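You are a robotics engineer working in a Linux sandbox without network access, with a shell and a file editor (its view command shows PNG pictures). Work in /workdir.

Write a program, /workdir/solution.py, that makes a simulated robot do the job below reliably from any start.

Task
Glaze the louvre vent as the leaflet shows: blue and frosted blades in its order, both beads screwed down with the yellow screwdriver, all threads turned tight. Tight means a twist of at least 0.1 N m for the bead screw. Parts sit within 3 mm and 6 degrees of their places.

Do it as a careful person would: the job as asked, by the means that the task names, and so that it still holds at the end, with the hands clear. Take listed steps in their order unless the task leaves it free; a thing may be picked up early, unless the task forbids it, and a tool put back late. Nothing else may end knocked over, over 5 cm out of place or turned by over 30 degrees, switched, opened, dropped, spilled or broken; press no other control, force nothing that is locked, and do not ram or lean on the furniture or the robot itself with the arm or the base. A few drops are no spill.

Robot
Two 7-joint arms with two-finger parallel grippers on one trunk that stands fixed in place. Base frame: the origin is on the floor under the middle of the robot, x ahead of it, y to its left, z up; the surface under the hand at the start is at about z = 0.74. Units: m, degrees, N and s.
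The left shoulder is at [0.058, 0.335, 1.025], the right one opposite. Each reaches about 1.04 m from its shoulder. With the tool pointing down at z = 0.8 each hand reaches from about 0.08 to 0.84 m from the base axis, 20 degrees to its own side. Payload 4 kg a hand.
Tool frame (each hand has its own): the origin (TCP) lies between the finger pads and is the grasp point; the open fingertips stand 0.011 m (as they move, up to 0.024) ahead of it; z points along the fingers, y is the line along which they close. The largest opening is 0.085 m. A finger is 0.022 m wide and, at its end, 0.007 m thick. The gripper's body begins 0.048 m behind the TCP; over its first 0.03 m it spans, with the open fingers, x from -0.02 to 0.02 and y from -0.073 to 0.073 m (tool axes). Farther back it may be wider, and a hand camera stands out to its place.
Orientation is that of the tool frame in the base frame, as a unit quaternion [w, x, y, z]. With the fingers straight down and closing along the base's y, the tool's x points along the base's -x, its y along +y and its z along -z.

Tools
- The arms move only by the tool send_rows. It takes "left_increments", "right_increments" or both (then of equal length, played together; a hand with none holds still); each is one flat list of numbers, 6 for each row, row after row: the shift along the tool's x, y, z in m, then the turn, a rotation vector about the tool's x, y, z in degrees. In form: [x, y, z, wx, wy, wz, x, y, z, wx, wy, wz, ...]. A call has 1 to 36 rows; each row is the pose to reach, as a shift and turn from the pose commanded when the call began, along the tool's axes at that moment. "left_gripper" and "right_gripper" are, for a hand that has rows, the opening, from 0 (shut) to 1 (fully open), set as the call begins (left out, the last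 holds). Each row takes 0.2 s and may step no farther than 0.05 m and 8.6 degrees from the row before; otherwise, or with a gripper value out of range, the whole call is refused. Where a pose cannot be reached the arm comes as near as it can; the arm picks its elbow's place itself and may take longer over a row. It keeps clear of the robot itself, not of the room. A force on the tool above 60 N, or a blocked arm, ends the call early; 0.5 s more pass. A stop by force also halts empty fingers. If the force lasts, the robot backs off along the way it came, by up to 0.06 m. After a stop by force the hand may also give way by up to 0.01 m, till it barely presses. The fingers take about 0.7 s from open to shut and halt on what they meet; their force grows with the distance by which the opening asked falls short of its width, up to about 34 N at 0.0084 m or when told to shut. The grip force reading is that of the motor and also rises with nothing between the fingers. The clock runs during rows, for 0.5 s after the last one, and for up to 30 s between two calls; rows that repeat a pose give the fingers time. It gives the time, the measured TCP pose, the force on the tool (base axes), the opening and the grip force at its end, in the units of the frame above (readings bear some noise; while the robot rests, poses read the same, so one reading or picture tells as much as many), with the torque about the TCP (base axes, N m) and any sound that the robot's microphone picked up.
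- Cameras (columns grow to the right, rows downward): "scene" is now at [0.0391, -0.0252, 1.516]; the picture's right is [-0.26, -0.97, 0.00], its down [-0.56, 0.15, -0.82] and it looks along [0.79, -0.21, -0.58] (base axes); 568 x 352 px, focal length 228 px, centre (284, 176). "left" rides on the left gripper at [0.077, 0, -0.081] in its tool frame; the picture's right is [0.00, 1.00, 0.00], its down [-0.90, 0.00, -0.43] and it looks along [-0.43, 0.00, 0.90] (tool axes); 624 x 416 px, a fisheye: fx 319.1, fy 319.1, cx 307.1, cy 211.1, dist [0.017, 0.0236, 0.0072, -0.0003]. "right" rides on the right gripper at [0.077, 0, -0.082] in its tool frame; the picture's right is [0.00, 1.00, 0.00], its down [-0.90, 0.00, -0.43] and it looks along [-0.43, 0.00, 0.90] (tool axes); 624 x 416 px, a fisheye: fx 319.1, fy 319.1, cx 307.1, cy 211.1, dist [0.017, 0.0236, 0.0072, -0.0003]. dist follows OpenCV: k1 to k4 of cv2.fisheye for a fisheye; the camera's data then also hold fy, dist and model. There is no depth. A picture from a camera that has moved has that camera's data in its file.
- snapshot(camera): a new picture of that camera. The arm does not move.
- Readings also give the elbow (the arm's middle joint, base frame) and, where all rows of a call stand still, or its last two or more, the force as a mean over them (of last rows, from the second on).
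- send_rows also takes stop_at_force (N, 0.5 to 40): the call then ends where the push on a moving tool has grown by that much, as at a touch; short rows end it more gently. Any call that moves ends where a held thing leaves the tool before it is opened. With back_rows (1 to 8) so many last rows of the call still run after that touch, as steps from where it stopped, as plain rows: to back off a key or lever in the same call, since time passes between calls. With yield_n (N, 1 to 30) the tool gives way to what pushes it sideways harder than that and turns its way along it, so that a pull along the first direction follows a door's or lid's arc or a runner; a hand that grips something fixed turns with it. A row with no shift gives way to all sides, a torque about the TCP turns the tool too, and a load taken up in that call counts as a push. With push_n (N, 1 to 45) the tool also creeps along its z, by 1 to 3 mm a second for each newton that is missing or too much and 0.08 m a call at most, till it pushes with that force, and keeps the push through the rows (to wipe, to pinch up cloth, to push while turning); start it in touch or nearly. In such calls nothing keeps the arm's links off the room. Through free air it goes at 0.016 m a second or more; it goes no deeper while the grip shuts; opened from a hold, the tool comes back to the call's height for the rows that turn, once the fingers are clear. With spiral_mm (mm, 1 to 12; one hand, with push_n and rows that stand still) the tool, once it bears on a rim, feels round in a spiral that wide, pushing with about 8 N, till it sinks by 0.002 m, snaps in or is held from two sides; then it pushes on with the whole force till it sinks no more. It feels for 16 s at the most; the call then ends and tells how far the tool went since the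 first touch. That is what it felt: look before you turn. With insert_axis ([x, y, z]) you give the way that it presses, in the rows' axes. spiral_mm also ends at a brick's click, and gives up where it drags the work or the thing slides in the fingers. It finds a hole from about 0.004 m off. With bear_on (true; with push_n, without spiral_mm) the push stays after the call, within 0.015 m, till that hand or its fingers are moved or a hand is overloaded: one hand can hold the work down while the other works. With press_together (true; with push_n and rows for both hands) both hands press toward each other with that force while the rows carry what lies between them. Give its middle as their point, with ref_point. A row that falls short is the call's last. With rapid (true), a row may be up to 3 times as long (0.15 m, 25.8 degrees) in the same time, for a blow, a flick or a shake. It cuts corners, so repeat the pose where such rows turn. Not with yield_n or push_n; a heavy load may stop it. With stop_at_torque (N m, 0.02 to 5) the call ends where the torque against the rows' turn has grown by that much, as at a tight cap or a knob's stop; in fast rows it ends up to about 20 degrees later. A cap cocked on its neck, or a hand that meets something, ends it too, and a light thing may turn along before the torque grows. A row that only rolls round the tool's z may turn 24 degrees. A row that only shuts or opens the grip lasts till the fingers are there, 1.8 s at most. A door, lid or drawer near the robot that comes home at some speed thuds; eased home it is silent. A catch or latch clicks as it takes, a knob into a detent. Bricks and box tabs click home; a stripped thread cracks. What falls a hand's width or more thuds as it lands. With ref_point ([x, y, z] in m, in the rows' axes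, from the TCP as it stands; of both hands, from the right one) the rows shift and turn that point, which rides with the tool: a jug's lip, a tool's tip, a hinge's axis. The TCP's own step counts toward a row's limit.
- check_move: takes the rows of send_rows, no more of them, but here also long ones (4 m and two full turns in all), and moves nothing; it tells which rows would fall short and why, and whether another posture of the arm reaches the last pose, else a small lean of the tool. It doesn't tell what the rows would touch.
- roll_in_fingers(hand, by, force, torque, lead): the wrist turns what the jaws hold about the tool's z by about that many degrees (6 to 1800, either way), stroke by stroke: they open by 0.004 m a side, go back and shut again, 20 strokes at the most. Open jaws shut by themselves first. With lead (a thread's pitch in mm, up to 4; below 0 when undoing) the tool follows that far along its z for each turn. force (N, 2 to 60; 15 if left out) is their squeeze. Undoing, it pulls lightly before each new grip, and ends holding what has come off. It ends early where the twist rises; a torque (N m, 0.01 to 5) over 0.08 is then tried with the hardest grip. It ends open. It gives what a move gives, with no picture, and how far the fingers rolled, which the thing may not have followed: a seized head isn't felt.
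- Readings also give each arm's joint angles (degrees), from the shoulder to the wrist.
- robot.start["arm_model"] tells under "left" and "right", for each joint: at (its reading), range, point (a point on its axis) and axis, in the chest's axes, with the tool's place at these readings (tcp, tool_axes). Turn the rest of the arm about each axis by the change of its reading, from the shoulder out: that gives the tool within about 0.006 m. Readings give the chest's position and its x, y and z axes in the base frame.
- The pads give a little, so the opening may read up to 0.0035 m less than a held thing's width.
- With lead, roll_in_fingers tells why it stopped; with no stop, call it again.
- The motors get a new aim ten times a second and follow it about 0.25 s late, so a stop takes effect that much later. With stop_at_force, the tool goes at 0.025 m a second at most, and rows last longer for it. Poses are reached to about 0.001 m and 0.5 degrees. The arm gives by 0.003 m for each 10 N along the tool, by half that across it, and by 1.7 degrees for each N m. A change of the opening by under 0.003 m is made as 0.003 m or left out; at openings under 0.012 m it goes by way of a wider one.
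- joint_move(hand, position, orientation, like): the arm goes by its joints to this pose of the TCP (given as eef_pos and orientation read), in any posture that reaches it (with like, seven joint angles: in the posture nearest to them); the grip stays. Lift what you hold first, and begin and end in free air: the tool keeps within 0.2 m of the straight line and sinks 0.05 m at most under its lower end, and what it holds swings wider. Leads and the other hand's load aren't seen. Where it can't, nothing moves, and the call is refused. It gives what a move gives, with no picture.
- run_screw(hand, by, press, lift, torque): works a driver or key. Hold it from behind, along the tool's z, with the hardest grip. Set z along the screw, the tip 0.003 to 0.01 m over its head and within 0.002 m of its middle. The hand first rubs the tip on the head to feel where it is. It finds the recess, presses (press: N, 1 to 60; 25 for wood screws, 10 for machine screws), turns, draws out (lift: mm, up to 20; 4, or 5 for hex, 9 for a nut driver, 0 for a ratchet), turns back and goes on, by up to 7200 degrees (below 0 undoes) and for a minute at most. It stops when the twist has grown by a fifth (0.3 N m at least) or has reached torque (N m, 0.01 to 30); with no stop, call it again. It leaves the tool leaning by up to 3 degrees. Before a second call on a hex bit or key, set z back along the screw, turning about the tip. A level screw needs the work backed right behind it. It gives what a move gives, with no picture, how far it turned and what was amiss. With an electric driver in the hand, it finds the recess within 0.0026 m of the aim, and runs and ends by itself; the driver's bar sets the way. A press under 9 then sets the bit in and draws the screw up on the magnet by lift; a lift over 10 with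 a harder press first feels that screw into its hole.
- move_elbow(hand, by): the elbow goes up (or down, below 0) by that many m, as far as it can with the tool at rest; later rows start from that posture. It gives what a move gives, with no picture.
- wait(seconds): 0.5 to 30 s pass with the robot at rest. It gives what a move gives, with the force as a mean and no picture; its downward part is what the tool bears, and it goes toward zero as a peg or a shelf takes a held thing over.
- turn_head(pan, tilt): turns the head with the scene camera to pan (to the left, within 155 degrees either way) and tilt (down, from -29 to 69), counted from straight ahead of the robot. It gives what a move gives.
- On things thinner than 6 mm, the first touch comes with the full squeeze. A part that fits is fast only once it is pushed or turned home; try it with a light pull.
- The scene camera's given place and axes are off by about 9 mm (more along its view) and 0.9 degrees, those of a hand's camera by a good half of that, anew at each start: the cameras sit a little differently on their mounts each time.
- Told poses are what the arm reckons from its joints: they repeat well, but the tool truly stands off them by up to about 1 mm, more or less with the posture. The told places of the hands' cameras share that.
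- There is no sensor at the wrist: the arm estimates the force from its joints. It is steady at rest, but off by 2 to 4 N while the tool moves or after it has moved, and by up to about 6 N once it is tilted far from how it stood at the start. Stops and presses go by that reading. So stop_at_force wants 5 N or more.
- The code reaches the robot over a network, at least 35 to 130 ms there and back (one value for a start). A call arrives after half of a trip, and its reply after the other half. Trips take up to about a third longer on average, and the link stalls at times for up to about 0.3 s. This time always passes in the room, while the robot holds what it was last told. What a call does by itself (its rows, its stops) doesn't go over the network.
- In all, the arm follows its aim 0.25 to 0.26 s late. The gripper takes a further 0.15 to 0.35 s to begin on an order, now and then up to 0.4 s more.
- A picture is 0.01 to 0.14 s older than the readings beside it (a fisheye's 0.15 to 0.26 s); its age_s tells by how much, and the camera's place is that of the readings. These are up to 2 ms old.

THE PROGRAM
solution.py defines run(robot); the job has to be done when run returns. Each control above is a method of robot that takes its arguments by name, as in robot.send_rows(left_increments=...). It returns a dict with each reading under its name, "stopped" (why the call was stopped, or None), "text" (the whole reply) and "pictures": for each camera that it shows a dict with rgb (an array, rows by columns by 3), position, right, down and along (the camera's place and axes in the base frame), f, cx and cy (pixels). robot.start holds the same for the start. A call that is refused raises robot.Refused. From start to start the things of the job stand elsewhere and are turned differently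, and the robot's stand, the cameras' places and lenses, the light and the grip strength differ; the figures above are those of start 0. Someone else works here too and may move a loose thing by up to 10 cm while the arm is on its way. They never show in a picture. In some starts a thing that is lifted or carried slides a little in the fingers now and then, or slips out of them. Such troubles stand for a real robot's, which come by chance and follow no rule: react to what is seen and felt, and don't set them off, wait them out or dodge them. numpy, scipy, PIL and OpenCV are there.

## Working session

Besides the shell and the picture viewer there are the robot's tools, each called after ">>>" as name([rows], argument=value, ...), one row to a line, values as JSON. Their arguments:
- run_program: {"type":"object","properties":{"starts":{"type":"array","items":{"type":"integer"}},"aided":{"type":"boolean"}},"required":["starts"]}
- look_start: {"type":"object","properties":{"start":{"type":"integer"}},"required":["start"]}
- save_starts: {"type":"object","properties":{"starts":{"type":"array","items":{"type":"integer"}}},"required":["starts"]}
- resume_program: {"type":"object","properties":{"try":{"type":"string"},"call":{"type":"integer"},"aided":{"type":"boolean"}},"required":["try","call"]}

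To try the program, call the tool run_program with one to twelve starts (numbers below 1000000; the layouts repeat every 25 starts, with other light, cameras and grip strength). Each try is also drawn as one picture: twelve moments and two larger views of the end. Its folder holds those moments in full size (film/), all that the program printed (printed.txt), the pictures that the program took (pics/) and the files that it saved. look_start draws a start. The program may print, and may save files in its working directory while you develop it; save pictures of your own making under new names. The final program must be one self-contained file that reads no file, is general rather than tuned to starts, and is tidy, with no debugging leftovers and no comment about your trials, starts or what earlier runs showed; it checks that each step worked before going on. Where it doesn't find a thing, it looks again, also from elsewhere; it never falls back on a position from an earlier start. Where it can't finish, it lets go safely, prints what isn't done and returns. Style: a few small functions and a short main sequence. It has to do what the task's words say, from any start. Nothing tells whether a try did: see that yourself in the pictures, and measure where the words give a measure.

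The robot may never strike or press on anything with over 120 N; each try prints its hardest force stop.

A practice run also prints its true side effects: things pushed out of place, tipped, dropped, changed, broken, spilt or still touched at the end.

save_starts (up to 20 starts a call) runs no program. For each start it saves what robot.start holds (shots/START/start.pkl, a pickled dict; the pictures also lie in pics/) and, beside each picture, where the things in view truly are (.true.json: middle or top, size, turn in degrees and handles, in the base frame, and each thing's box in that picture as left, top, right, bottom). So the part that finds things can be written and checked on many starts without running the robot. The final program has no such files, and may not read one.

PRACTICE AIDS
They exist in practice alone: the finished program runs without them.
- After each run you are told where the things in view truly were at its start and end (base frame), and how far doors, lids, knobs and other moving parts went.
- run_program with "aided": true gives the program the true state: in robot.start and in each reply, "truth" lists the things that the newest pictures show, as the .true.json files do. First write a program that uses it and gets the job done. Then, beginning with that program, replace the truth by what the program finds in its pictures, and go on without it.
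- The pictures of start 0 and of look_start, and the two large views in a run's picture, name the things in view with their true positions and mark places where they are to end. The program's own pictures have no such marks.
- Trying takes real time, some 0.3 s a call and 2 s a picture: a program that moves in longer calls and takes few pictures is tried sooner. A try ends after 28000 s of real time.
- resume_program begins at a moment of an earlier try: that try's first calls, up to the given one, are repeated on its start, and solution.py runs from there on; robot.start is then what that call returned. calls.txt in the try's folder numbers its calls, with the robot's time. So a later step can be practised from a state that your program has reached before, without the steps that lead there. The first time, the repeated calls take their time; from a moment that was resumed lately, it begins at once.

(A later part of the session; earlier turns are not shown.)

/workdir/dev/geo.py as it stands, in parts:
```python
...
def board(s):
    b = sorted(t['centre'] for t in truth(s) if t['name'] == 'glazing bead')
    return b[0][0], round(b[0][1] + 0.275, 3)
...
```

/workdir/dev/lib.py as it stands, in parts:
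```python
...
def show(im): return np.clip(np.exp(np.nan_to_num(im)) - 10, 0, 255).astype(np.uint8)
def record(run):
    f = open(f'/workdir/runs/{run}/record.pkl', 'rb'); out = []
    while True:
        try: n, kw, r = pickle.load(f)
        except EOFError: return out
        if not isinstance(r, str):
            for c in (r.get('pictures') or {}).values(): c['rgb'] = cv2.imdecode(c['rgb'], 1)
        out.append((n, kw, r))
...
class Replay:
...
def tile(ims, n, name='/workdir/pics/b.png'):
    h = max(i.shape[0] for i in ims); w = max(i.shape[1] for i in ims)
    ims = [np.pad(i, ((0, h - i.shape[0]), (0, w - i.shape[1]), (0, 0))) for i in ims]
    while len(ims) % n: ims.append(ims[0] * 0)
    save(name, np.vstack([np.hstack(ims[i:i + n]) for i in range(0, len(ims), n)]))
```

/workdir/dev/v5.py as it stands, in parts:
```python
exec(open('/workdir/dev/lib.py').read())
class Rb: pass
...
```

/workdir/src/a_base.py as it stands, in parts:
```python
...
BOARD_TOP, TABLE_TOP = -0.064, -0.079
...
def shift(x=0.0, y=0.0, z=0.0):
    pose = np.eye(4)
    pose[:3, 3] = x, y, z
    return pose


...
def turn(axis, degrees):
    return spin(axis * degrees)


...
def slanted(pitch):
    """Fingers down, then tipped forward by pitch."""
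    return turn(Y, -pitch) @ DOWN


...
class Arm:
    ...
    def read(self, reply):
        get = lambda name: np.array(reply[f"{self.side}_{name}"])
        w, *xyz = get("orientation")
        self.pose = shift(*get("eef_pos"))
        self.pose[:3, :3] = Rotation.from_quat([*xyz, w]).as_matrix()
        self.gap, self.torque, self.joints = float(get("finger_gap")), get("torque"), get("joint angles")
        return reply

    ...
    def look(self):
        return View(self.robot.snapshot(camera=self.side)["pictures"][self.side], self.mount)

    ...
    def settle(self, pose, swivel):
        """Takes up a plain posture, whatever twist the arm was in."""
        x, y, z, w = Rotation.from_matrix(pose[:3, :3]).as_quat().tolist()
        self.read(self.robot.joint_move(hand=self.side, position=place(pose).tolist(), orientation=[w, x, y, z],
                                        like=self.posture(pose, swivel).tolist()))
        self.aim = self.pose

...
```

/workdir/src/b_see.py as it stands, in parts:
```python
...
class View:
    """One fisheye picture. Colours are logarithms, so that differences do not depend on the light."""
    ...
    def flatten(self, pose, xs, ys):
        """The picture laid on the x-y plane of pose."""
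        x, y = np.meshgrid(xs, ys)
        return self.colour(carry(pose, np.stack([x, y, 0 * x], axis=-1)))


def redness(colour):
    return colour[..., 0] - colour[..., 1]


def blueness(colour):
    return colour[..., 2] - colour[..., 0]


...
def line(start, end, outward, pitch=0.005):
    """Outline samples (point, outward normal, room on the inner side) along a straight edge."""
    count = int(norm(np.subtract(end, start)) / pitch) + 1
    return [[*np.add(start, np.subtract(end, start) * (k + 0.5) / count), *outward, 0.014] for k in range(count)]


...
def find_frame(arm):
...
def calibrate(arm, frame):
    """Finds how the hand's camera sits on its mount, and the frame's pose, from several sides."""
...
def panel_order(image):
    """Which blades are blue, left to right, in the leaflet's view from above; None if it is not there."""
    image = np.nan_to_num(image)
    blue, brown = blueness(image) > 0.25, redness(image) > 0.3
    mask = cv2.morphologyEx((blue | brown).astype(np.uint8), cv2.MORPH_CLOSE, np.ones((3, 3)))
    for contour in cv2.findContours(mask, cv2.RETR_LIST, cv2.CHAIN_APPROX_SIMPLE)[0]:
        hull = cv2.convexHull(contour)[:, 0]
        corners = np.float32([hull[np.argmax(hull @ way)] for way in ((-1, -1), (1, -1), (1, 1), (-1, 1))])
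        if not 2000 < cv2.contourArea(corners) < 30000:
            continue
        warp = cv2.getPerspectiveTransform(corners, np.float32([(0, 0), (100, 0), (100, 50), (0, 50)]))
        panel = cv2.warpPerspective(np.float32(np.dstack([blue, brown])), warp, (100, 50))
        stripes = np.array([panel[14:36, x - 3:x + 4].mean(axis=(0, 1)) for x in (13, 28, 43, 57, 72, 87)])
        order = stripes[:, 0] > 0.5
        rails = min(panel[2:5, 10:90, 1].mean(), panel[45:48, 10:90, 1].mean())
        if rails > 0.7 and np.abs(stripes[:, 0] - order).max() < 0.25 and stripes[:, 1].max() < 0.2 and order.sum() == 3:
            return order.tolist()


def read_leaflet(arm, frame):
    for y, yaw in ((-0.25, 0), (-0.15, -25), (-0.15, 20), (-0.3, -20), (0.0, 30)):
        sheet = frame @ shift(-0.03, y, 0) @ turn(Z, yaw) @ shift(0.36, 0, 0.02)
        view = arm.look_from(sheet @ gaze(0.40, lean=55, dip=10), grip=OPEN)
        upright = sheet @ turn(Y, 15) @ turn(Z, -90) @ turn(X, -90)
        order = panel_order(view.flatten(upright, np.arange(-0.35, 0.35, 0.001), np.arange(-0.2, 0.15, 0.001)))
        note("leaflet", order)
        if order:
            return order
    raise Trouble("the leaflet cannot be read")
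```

View /workdir/pics/b.png

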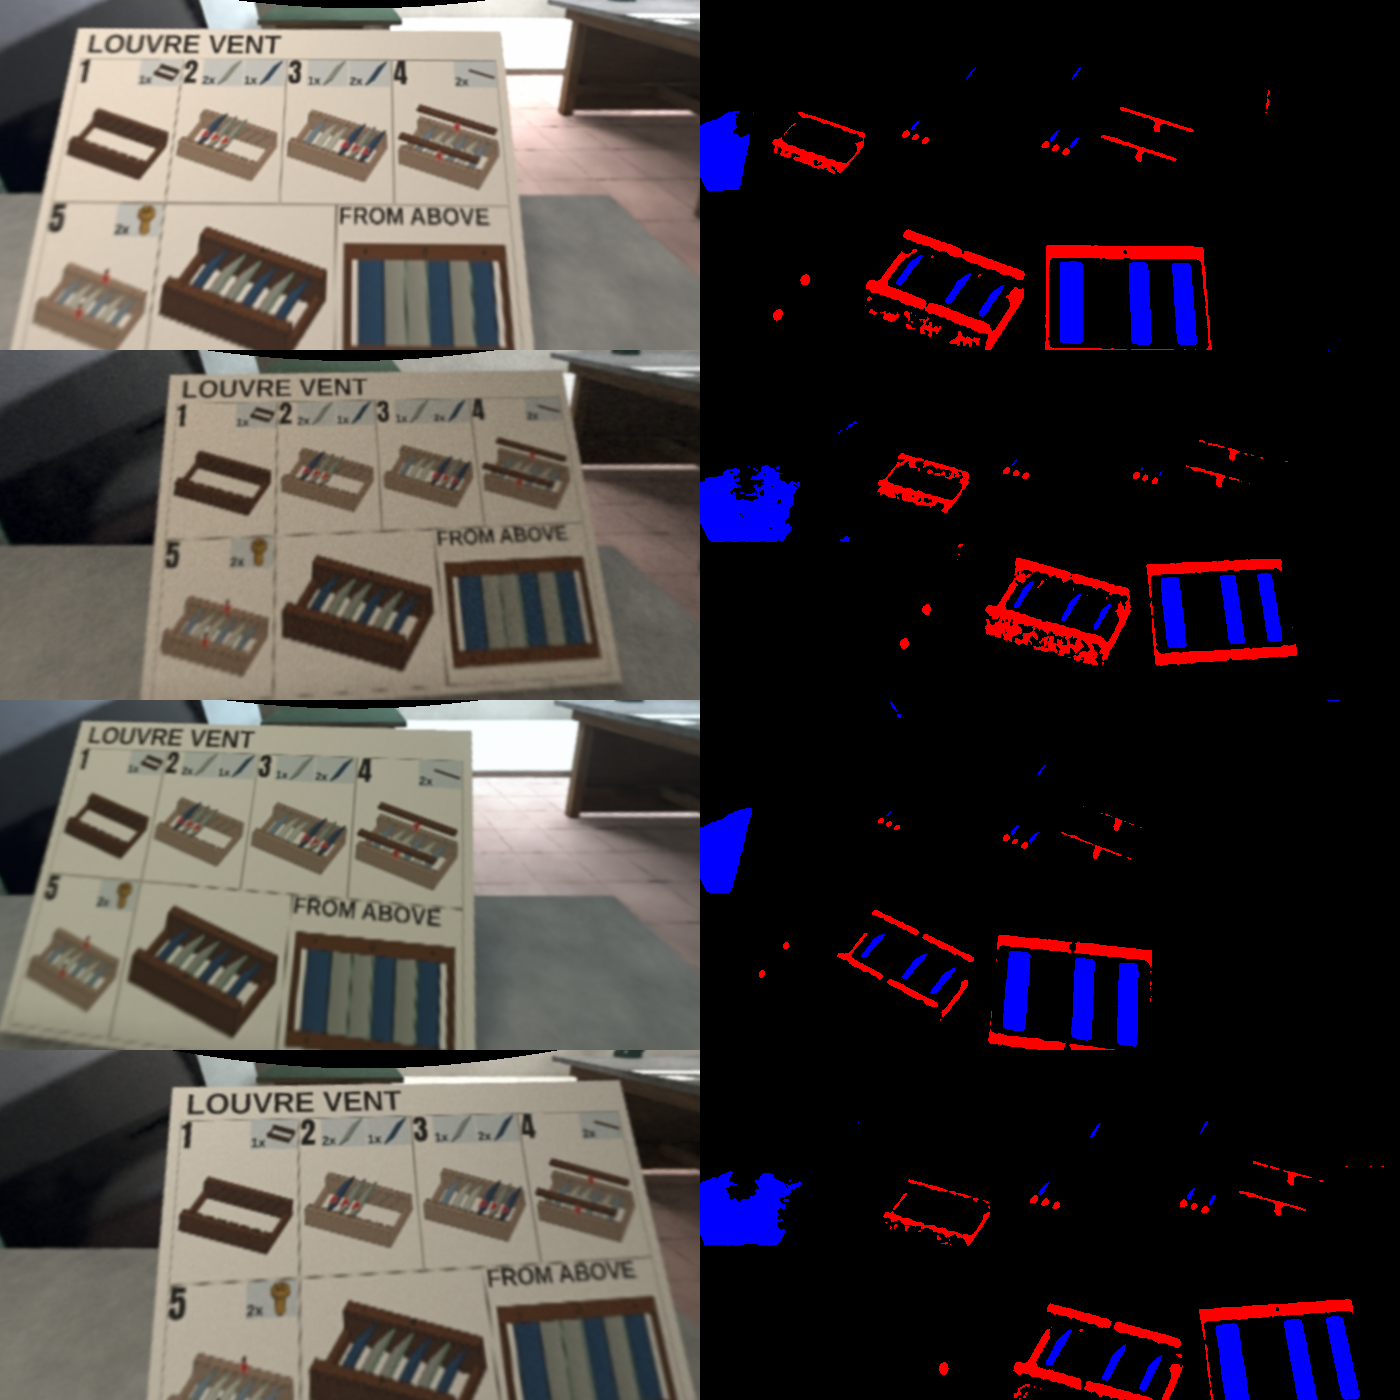

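```bash
cd /workdir; python - <<'E'
s=open('src/b_see.py').read()
s=s.replace('''    image = np.nan_to_num(image)
    blue, brown = blueness(image) > 0.25, redness(image) > 0.3
    mask = cv2.morphologyEx((blue | brown).astype(np.uint8), cv2.MORPH_CLOSE, np.ones((3, 3)))
''','''    image = cv2.blur(np.nan_to_num(image), (3, 3))
    ink = image - cv2.morphologyEx(image, cv2.MORPH_CLOSE, np.ones((61, 61)))
    blue, brown = blueness(ink) > 0.35, blueness(ink) < -0.1
    mask = cv2.morphologyEx(np.uint8((ink[..., 0] < -0.6) & (blue | brown)), cv2.MORPH_OPEN, np.ones((5, 5)))
    mask = cv2.morphologyEx(mask, cv2.MORPH_CLOSE, np.ones((11, 5)))
''').replace("if not 2000 < cv2.contourArea(corners) < 30000","if not 3000 < cv2.contourArea(corners) < 50000").replace("np.arange(-0.35, 0.35, 0.001), np.arange(-0.2, 0.15, 0.001)","np.arange(-0.45, 0.45, 0.001), np.arange(-0.2, 0.3, 0.001)")
s=s.replace(" and stripes[:, 1].max() < 0.2 and order.sum() == 3"," and order.sum() == 3")
open('src/b_see.py','w').write(s)
E
cat > dev/v6.py <<'E'
exec(open('/workdir/dev/lib.py').read())
out={}
for s in (1,4,6,11,13,22):
    rec=record(f'017_start{s}'); r=Replay(f'017_start{s}'); note=lambda *a:None
    left, right = Arm(r, "left"), Arm(r, "right"); left.settle(shift(0.56, 0.2, 1.04) @ slanted(30), -35); right.settle(shift(0.56, -0.22, 1.06) @ slanted(35), 30)
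    frame=calibrate(right,find_frame(right))
    pics=[x[2]['pictures']['right'] for x in rec[15:] if x[0]=='snapshot' and 'right' in x[2]['pictures']]
    if s not in (11,13): out[s]=(frame,[View(p,right.mount) for p in pics[-2:]]); pics=pics[:-2]
    res=[]
    for p,(y,yaw) in zip(pics,((-0.25, 0), (-0.15, -25), (-0.15, 20), (-0.3, -20), (0.0, 30))):
        sheet = frame @ shift(-0.03, y, 0) @ turn(Z, yaw) @ shift(0.36, 0, 0.02); upright = sheet @ turn(Y, 15) @ turn(Z, -90) @ turn(X, -90)
        o=panel_order(View(p,right.mount).flatten(upright, np.arange(-0.45, 0.45, 0.001), np.arange(-0.2, 0.3, 0.001))); res.append(o and ''.join('fb'[k] for k in o))
    print(s,res)
pickle.dump({s:(f,[(v.__dict__) for v in vs]) for s,(f,vs) in out.items()},open('dev/board.pkl','wb'))
ims=[]
for s,k,z in ((6,0,0.008),(4,1,0.012)):
    f,vs=out[s]; xs=np.arange(-0.25,0.17,0.0005); ys=np.arange(-0.46,-0.05,0.0005)
    im=show(vs[k].flatten(f@shift(z=BOARD_TOP+z),xs,ys)+0.2)
    for x in range(-240,170,20): cv2.line(im,(int((x+250)*2),0),(int((x+250)*2),8),(255,0,0)); cv2.putText(im,str(x),(int((x+250)*2)-14,20),0,0.35,(0,0,255))
    for y in range(-460,-50,20): cv2.line(im,(0,(y+460)*2),(8,(y+460)*2),(255,0,0)); cv2.putText(im,str(y),(10,(y+460)*2+4),0,0.35,(0,0,255))
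    ims.append(im)
tile(ims,2)
E
python dev/v6.py
```

```text
1 [None, None]
4 [None, None, None, None]
6 [None]
11 [None, None, None, None, None]
13 [None, None, None, None, None]
22 [None, None]
```

View /workdir/pics/b.png

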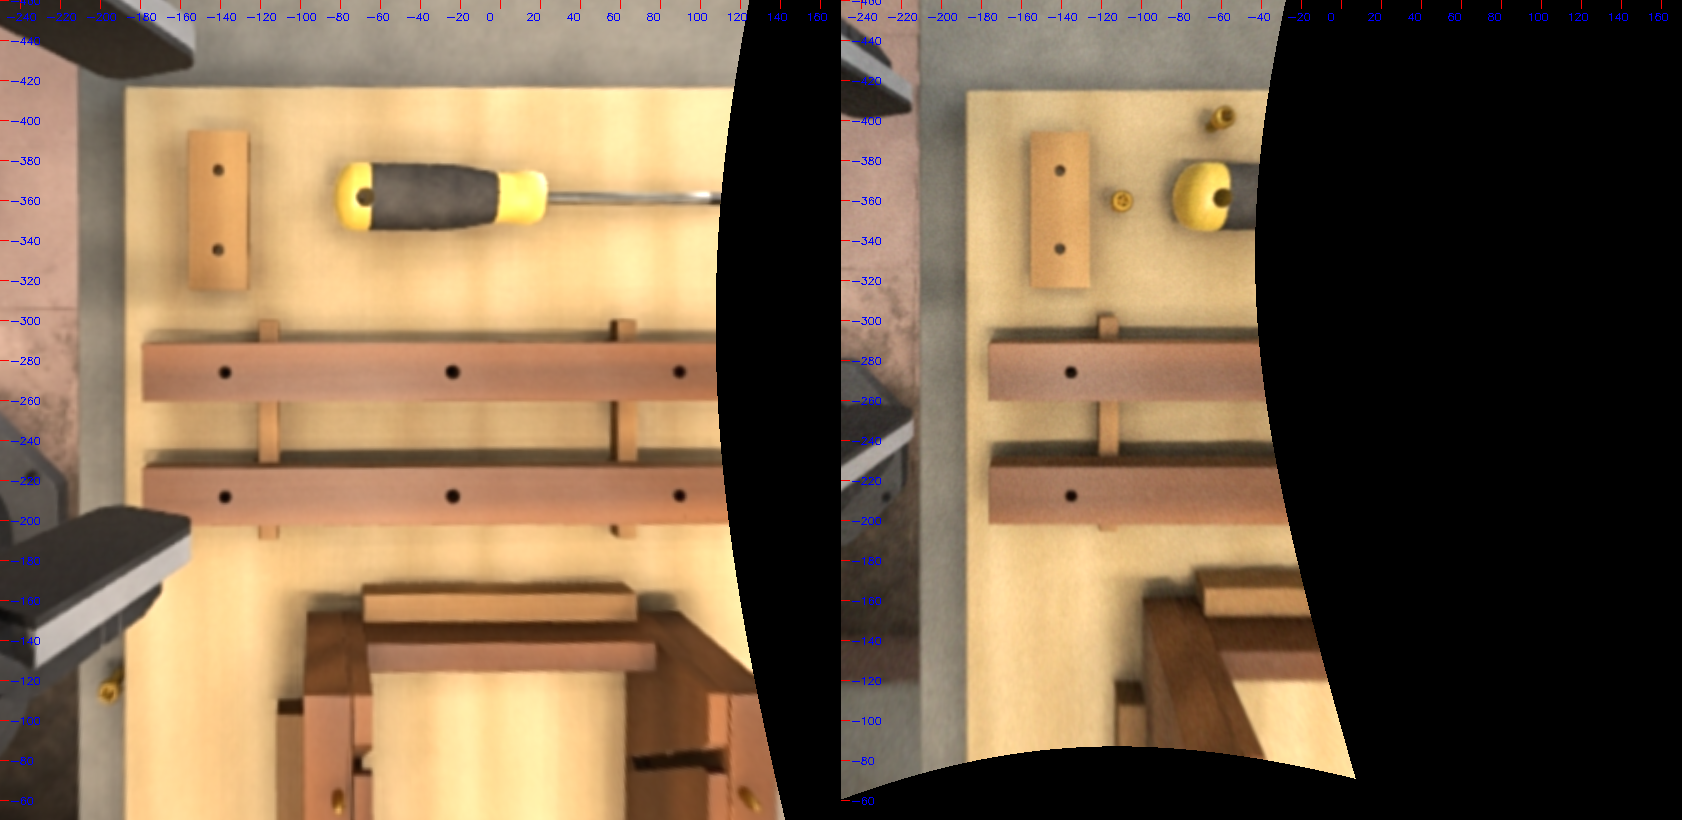

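```bash
cd /workdir && ls -la . src dev && cat build.sh && cat src/a_base.py
```

```text
.:
total 64
drwxr-xr-x  9 agent agent  4096 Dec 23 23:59 .
drwxr-xr-x 22 root  root   4096 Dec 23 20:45 ..
drwxr-xr-x  2 agent agent  4096 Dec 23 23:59 __pycache__
-rwxr-xr-x  1 agent agent   189 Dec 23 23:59 build.sh
drwxr-xr-x  2 agent agent  4096 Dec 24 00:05 dev
drwxr-xr-x  2 agent agent  4096 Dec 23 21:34 pics
drwxr-xr-x 22 agent agent  4096 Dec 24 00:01 runs
drwxr-xr-x 27 agent agent  4096 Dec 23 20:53 shots
-rw-r--r--  1 agent agent 18691 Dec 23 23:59 solution.py
drwxr-xr-x  2 agent agent  4096 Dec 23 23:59 src
drwxr-xr-x  3 agent agent  4096 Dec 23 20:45 start0
-rw-r--r--  1 agent agent   738 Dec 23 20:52 tab.py

dev:
total 91188
drwxr-xr-x 2 agent agent     4096 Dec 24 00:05 .
drwxr-xr-x 9 agent agent     4096 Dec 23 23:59 ..
-rw-r--r-- 1 agent agent     4127 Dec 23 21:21 base.py
-rw-r--r-- 1 agent agent 24925457 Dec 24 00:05 board.pkl
-rw-r--r-- 1 agent agent 12469108 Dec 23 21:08 cal0.pkl
-rw-r--r-- 1 agent agent     2382 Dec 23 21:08 cal0.py
-rw-r--r-- 1 agent agent     1278 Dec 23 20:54 e1.py
-rw-r--r-- 1 agent agent     2887 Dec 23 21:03 e2.py
-rw-r--r-- 1 agent agent      463 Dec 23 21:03 e2h.py
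-rw-r--r-- 1 agent agent     1718 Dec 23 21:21 e3.py
-rw-r--r-- 1 agent agent     3305 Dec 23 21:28 e4.py
-rw-r--r-- 1 agent agent     2962 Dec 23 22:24 e5.py
-rw-r--r-- 1 agent agent     2992 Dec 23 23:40 e6.py
-rw-r--r-- 1 agent agent     1344 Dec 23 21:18 fk.py
-rw-r--r-- 1 agent agent     2121 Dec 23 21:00 geo.py
-rw-r--r-- 1 agent agent     1887 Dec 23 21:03 kin.py
-rw-r--r-- 1 agent agent 55861069 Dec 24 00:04 leaf.pkl
-rw-r--r-- 1 agent agent     1579 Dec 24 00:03 lib.py
-rw-r--r-- 1 agent agent      750 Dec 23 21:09 m2.py
-rw-r--r-- 1 agent agent     1492 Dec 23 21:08 meas.py
-rw-r--r-- 1 agent agent     1564 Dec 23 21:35 s0.py
-rw-r--r-- 1 agent agent     1514 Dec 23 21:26 sim1.py
-rw-r--r-- 1 agent agent      809 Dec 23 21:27 sim2.py
-rw-r--r-- 1 agent agent     2465 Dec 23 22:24 tipv.py
-rw-r--r-- 1 agent agent      617 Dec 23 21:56 v1.py
-rw-r--r-- 1 agent agent      578 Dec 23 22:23 v2.py
-rw-r--r-- 1 agent agent      560 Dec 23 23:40 v3.py
-rw-r--r-- 1 agent agent      615 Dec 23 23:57 v4.py
-rw-r--r-- 1 agent agent      934 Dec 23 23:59 v5.py
-rw-r--r-- 1 agent agent     1626 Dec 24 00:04 v6.py

src:
total 36
drwxr-xr-x 2 agent agent 4096 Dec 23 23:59 .
drwxr-xr-x 9 agent agent 4096 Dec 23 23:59 ..
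-rw-r--r-- 1 agent agent 6868 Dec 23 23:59 a_base.py
-rw-r--r-- 1 agent agent 8921 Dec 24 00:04 b_see.py
-rw-r--r-- 1 agent agent 2351 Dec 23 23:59 dev_wrap.py
-rw-r--r-- 1 agent agent  684 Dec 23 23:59 t_survey.py
#!/bin/bash
# usage: build.sh "REPLAY value" parts...
r=$1; shift; cd /workdir/src; { cat "$@"; echo "REPLAY = $r"; cat dev_wrap.py; } > ../solution.py; python -m py_compile ../solution.py
"""Glazes the louvre vent: six blades in the leaflet's order, two beads and two screws.

Poses are 4 x 4 matrices, in m and degrees. The job's own axes sit at the middle of the louvre
frame, on top of its stiles: x away from the robot, y to its left, z up.
"""
import itertools

import cv2
import numpy as np
from numpy.linalg import inv, norm
from scipy.optimize import least_squares
from scipy.spatial.transform import Rotation

X, Y, Z = np.eye(3)
DOWN = np.diag([1.0, -1.0, -1.0, 1.0])  # fingers down, camera on the far side
OPEN = 0.085
FINGER_END = 0.0245  # from the TCP, with the jaws nearly shut

# The kit, in the job's axes.
BOARD_TOP, TABLE_TOP = -0.064, -0.079
STILE = 0.082  # x of each stile's middle line, with its screw hole and pins
BEAD_THICKNESS = 0.010
SCREW_LENGTH = 0.018


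class Trouble(Exception):
    """A step that could not be done."""


# ---------------------------------------------------------------- poses

def shift(x=0.0, y=0.0, z=0.0):
    pose = np.eye(4)
    pose[:3, 3] = x, y, z
    return pose


def spin(rotvec):
    pose = np.eye(4)
    pose[:3, :3] = Rotation.from_rotvec(rotvec, degrees=True).as_matrix()
    return pose


def turn(axis, degrees):
    return spin(axis * degrees)


def place(pose):
    return pose[:3, 3]


def rotvec(pose):
    return Rotation.from_matrix(pose[:3, :3]).as_rotvec(degrees=True)


def heading(pose):
    return np.degrees(np.arctan2(pose[1, 0], pose[0, 0]))


def carry(pose, points):
    return np.asarray(points, float) @ pose[:3, :3].T + place(pose)


def raised(pose, height):
    return shift(z=height) @ pose


def slanted(pitch):
    """Fingers down, then tipped forward by pitch."""
    return turn(Y, -pitch) @ DOWN


def gaze(distance, yaw=0.0, roll=0.0, lean=0.0, dip=8.0):
    """The tool pose from which its camera sees the origin, dip degrees above the picture's middle."""
    camera = turn(Z, yaw) @ turn(X, roll) @ slanted(lean) @ shift(z=-distance) @ turn(Y, -dip)
    return camera @ turn(Y, 25.5) @ shift(-0.077, 0, 0.082)


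def between(start, goal, step, swing):
    """Evenly spaced poses after start, up to goal."""
    way, twist = place(goal) - place(start), rotvec(inv(start) @ goal)
    count = int(max(norm(way) / step, norm(twist) / swing)) + 1
    return [shift(*way * k / count) @ start @ spin(twist * k / count) for k in range(1, count + 1)]


# ---------------------------------------------------------------- arms

class Arm:
    def __init__(self, robot, side):
        self.robot, self.side = robot, side
        self.sign = 1 if side == "left" else -1
        self.mount = np.eye(4)  # the camera's true pose in the axes of its told one
        model = robot.start["arm_model"][side]
        joints = np.array(model["point"])
        self.shoulder = joints[1] + robot.start["chest position"]
        self.links = norm(np.diff([*joints[1::2], model["tcp"]], axis=0), axis=1)
        self.limits = np.array(model["range"])
        self.read(robot.start)
        self.aim = self.pose

    def read(self, reply):
        get = lambda name: np.array(reply[f"{self.side}_{name}"])
        w, *xyz = get("orientation")
        self.pose = shift(*get("eef_pos"))
        self.pose[:3, :3] = Rotation.from_quat([*xyz, w]).as_matrix()
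        self.gap, self.torque, self.joints = float(get("finger_gap")), get("torque"), get("joint angles")
        return reply

    def send(self, poses, grip=None, **options):
        """Plays the poses on from the last aim. Returns whether the call was stopped early."""
        if grip is not None:
            options[f"{self.side}_gripper"] = grip / OPEN
        for first in range(0, len(poses), 36):
            steps = [inv(self.aim) @ pose for pose in poses[first:first + 36]]
            options[f"{self.side}_increments"] = [float(v) for s in steps for v in (*place(s), *rotvec(s))]
            stopped = self.read(self.robot.send_rows(**options))["stopped"]
            self.aim = self.pose if stopped else self.aim @ steps[-1]
            if stopped:
                return True
        return False

    def glide(self, *goals, step=0.045, grip=None, rest=0, **options):
        poses = [self.aim]
        for goal in goals:
            poses += between(poses[-1], goal, step, 8.4)
        return self.send(poses[1:] + poses[-1:] * rest, grip, **options)

    def go(self, *goals, **options):
        """Moves through free air, and makes sure of arriving."""
        for _ in range(3):
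            self.aim = self.pose
            self.glide(*goals, **options)
            miss = inv(self.pose) @ goals[-1]
            if norm(place(miss)) < 0.005 and norm(rotvec(miss)) < 2.5:
                return
            goals = goals[-1:]
        raise Trouble(f"the {self.side} hand cannot reach its place")

    def grip(self, width):
        self.send([self.aim], width)
        return self.gap

    def look(self):
        return View(self.robot.snapshot(camera=self.side)["pictures"][self.side], self.mount)

    def look_from(self, *goals, **options):
        self.go(*goals, rest=1, **options)
        return self.look()

    def span(self, pose):
        """The distance from shoulder to wrist with the tool at pose."""
        return norm(carry(pose, [0, 0, -self.links[2]]) - self.shoulder)

    def posture(self, pose, swivel):
        """Joint angles for a pose, with the elbow swung outward from the top by swivel."""
        upper, fore, hand = self.links
        wrist, span = carry(pose, [0, 0, -hand]) - self.shoulder, self.span(pose)
        along = wrist / span
        up = Z - along * along[2]
        up = carry(turn(along, -self.sign * swivel), up / norm(up))
        reach = (upper ** 2 - fore ** 2 + span ** 2) / (2 * span)
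        elbow = reach * along + np.sqrt(upper ** 2 - reach ** 2) * up
        first, second = elbow / upper, (wrist - elbow) / fore
        hinge = np.cross(first, second) / norm(np.cross(first, second))
        axes = [np.column_stack([np.cross(hinge, link), hinge, link]) for link in (first, second)]
        euler = lambda matrix: Rotation.from_matrix(matrix).as_euler("ZYZ", degrees=True)
        angles = np.r_[euler(axes[0]), np.degrees(np.arccos(first @ second)),
                       euler(axes[1].T @ pose[:3, :3] * [-1, -1, 1])]
        return (angles * [-self.sign, 1, self.sign, 1, self.sign, 1, self.sign] + 180) % 360 - 180

    def settle(self, pose, swivel):
        """Takes up a plain posture, whatever twist the arm was in."""
        x, y, z, w = Rotation.from_matrix(pose[:3, :3]).as_quat().tolist()
        self.read(self.robot.joint_move(hand=self.side, position=place(pose).tolist(), orientation=[w, x, y, z],
                                        like=self.posture(pose, swivel).tolist()))
        self.aim = self.pose

    def lift_elbow(self):
        self.read(self.robot.move_elbow(hand=self.side, by=0.3))
        self.aim = self.pose
```

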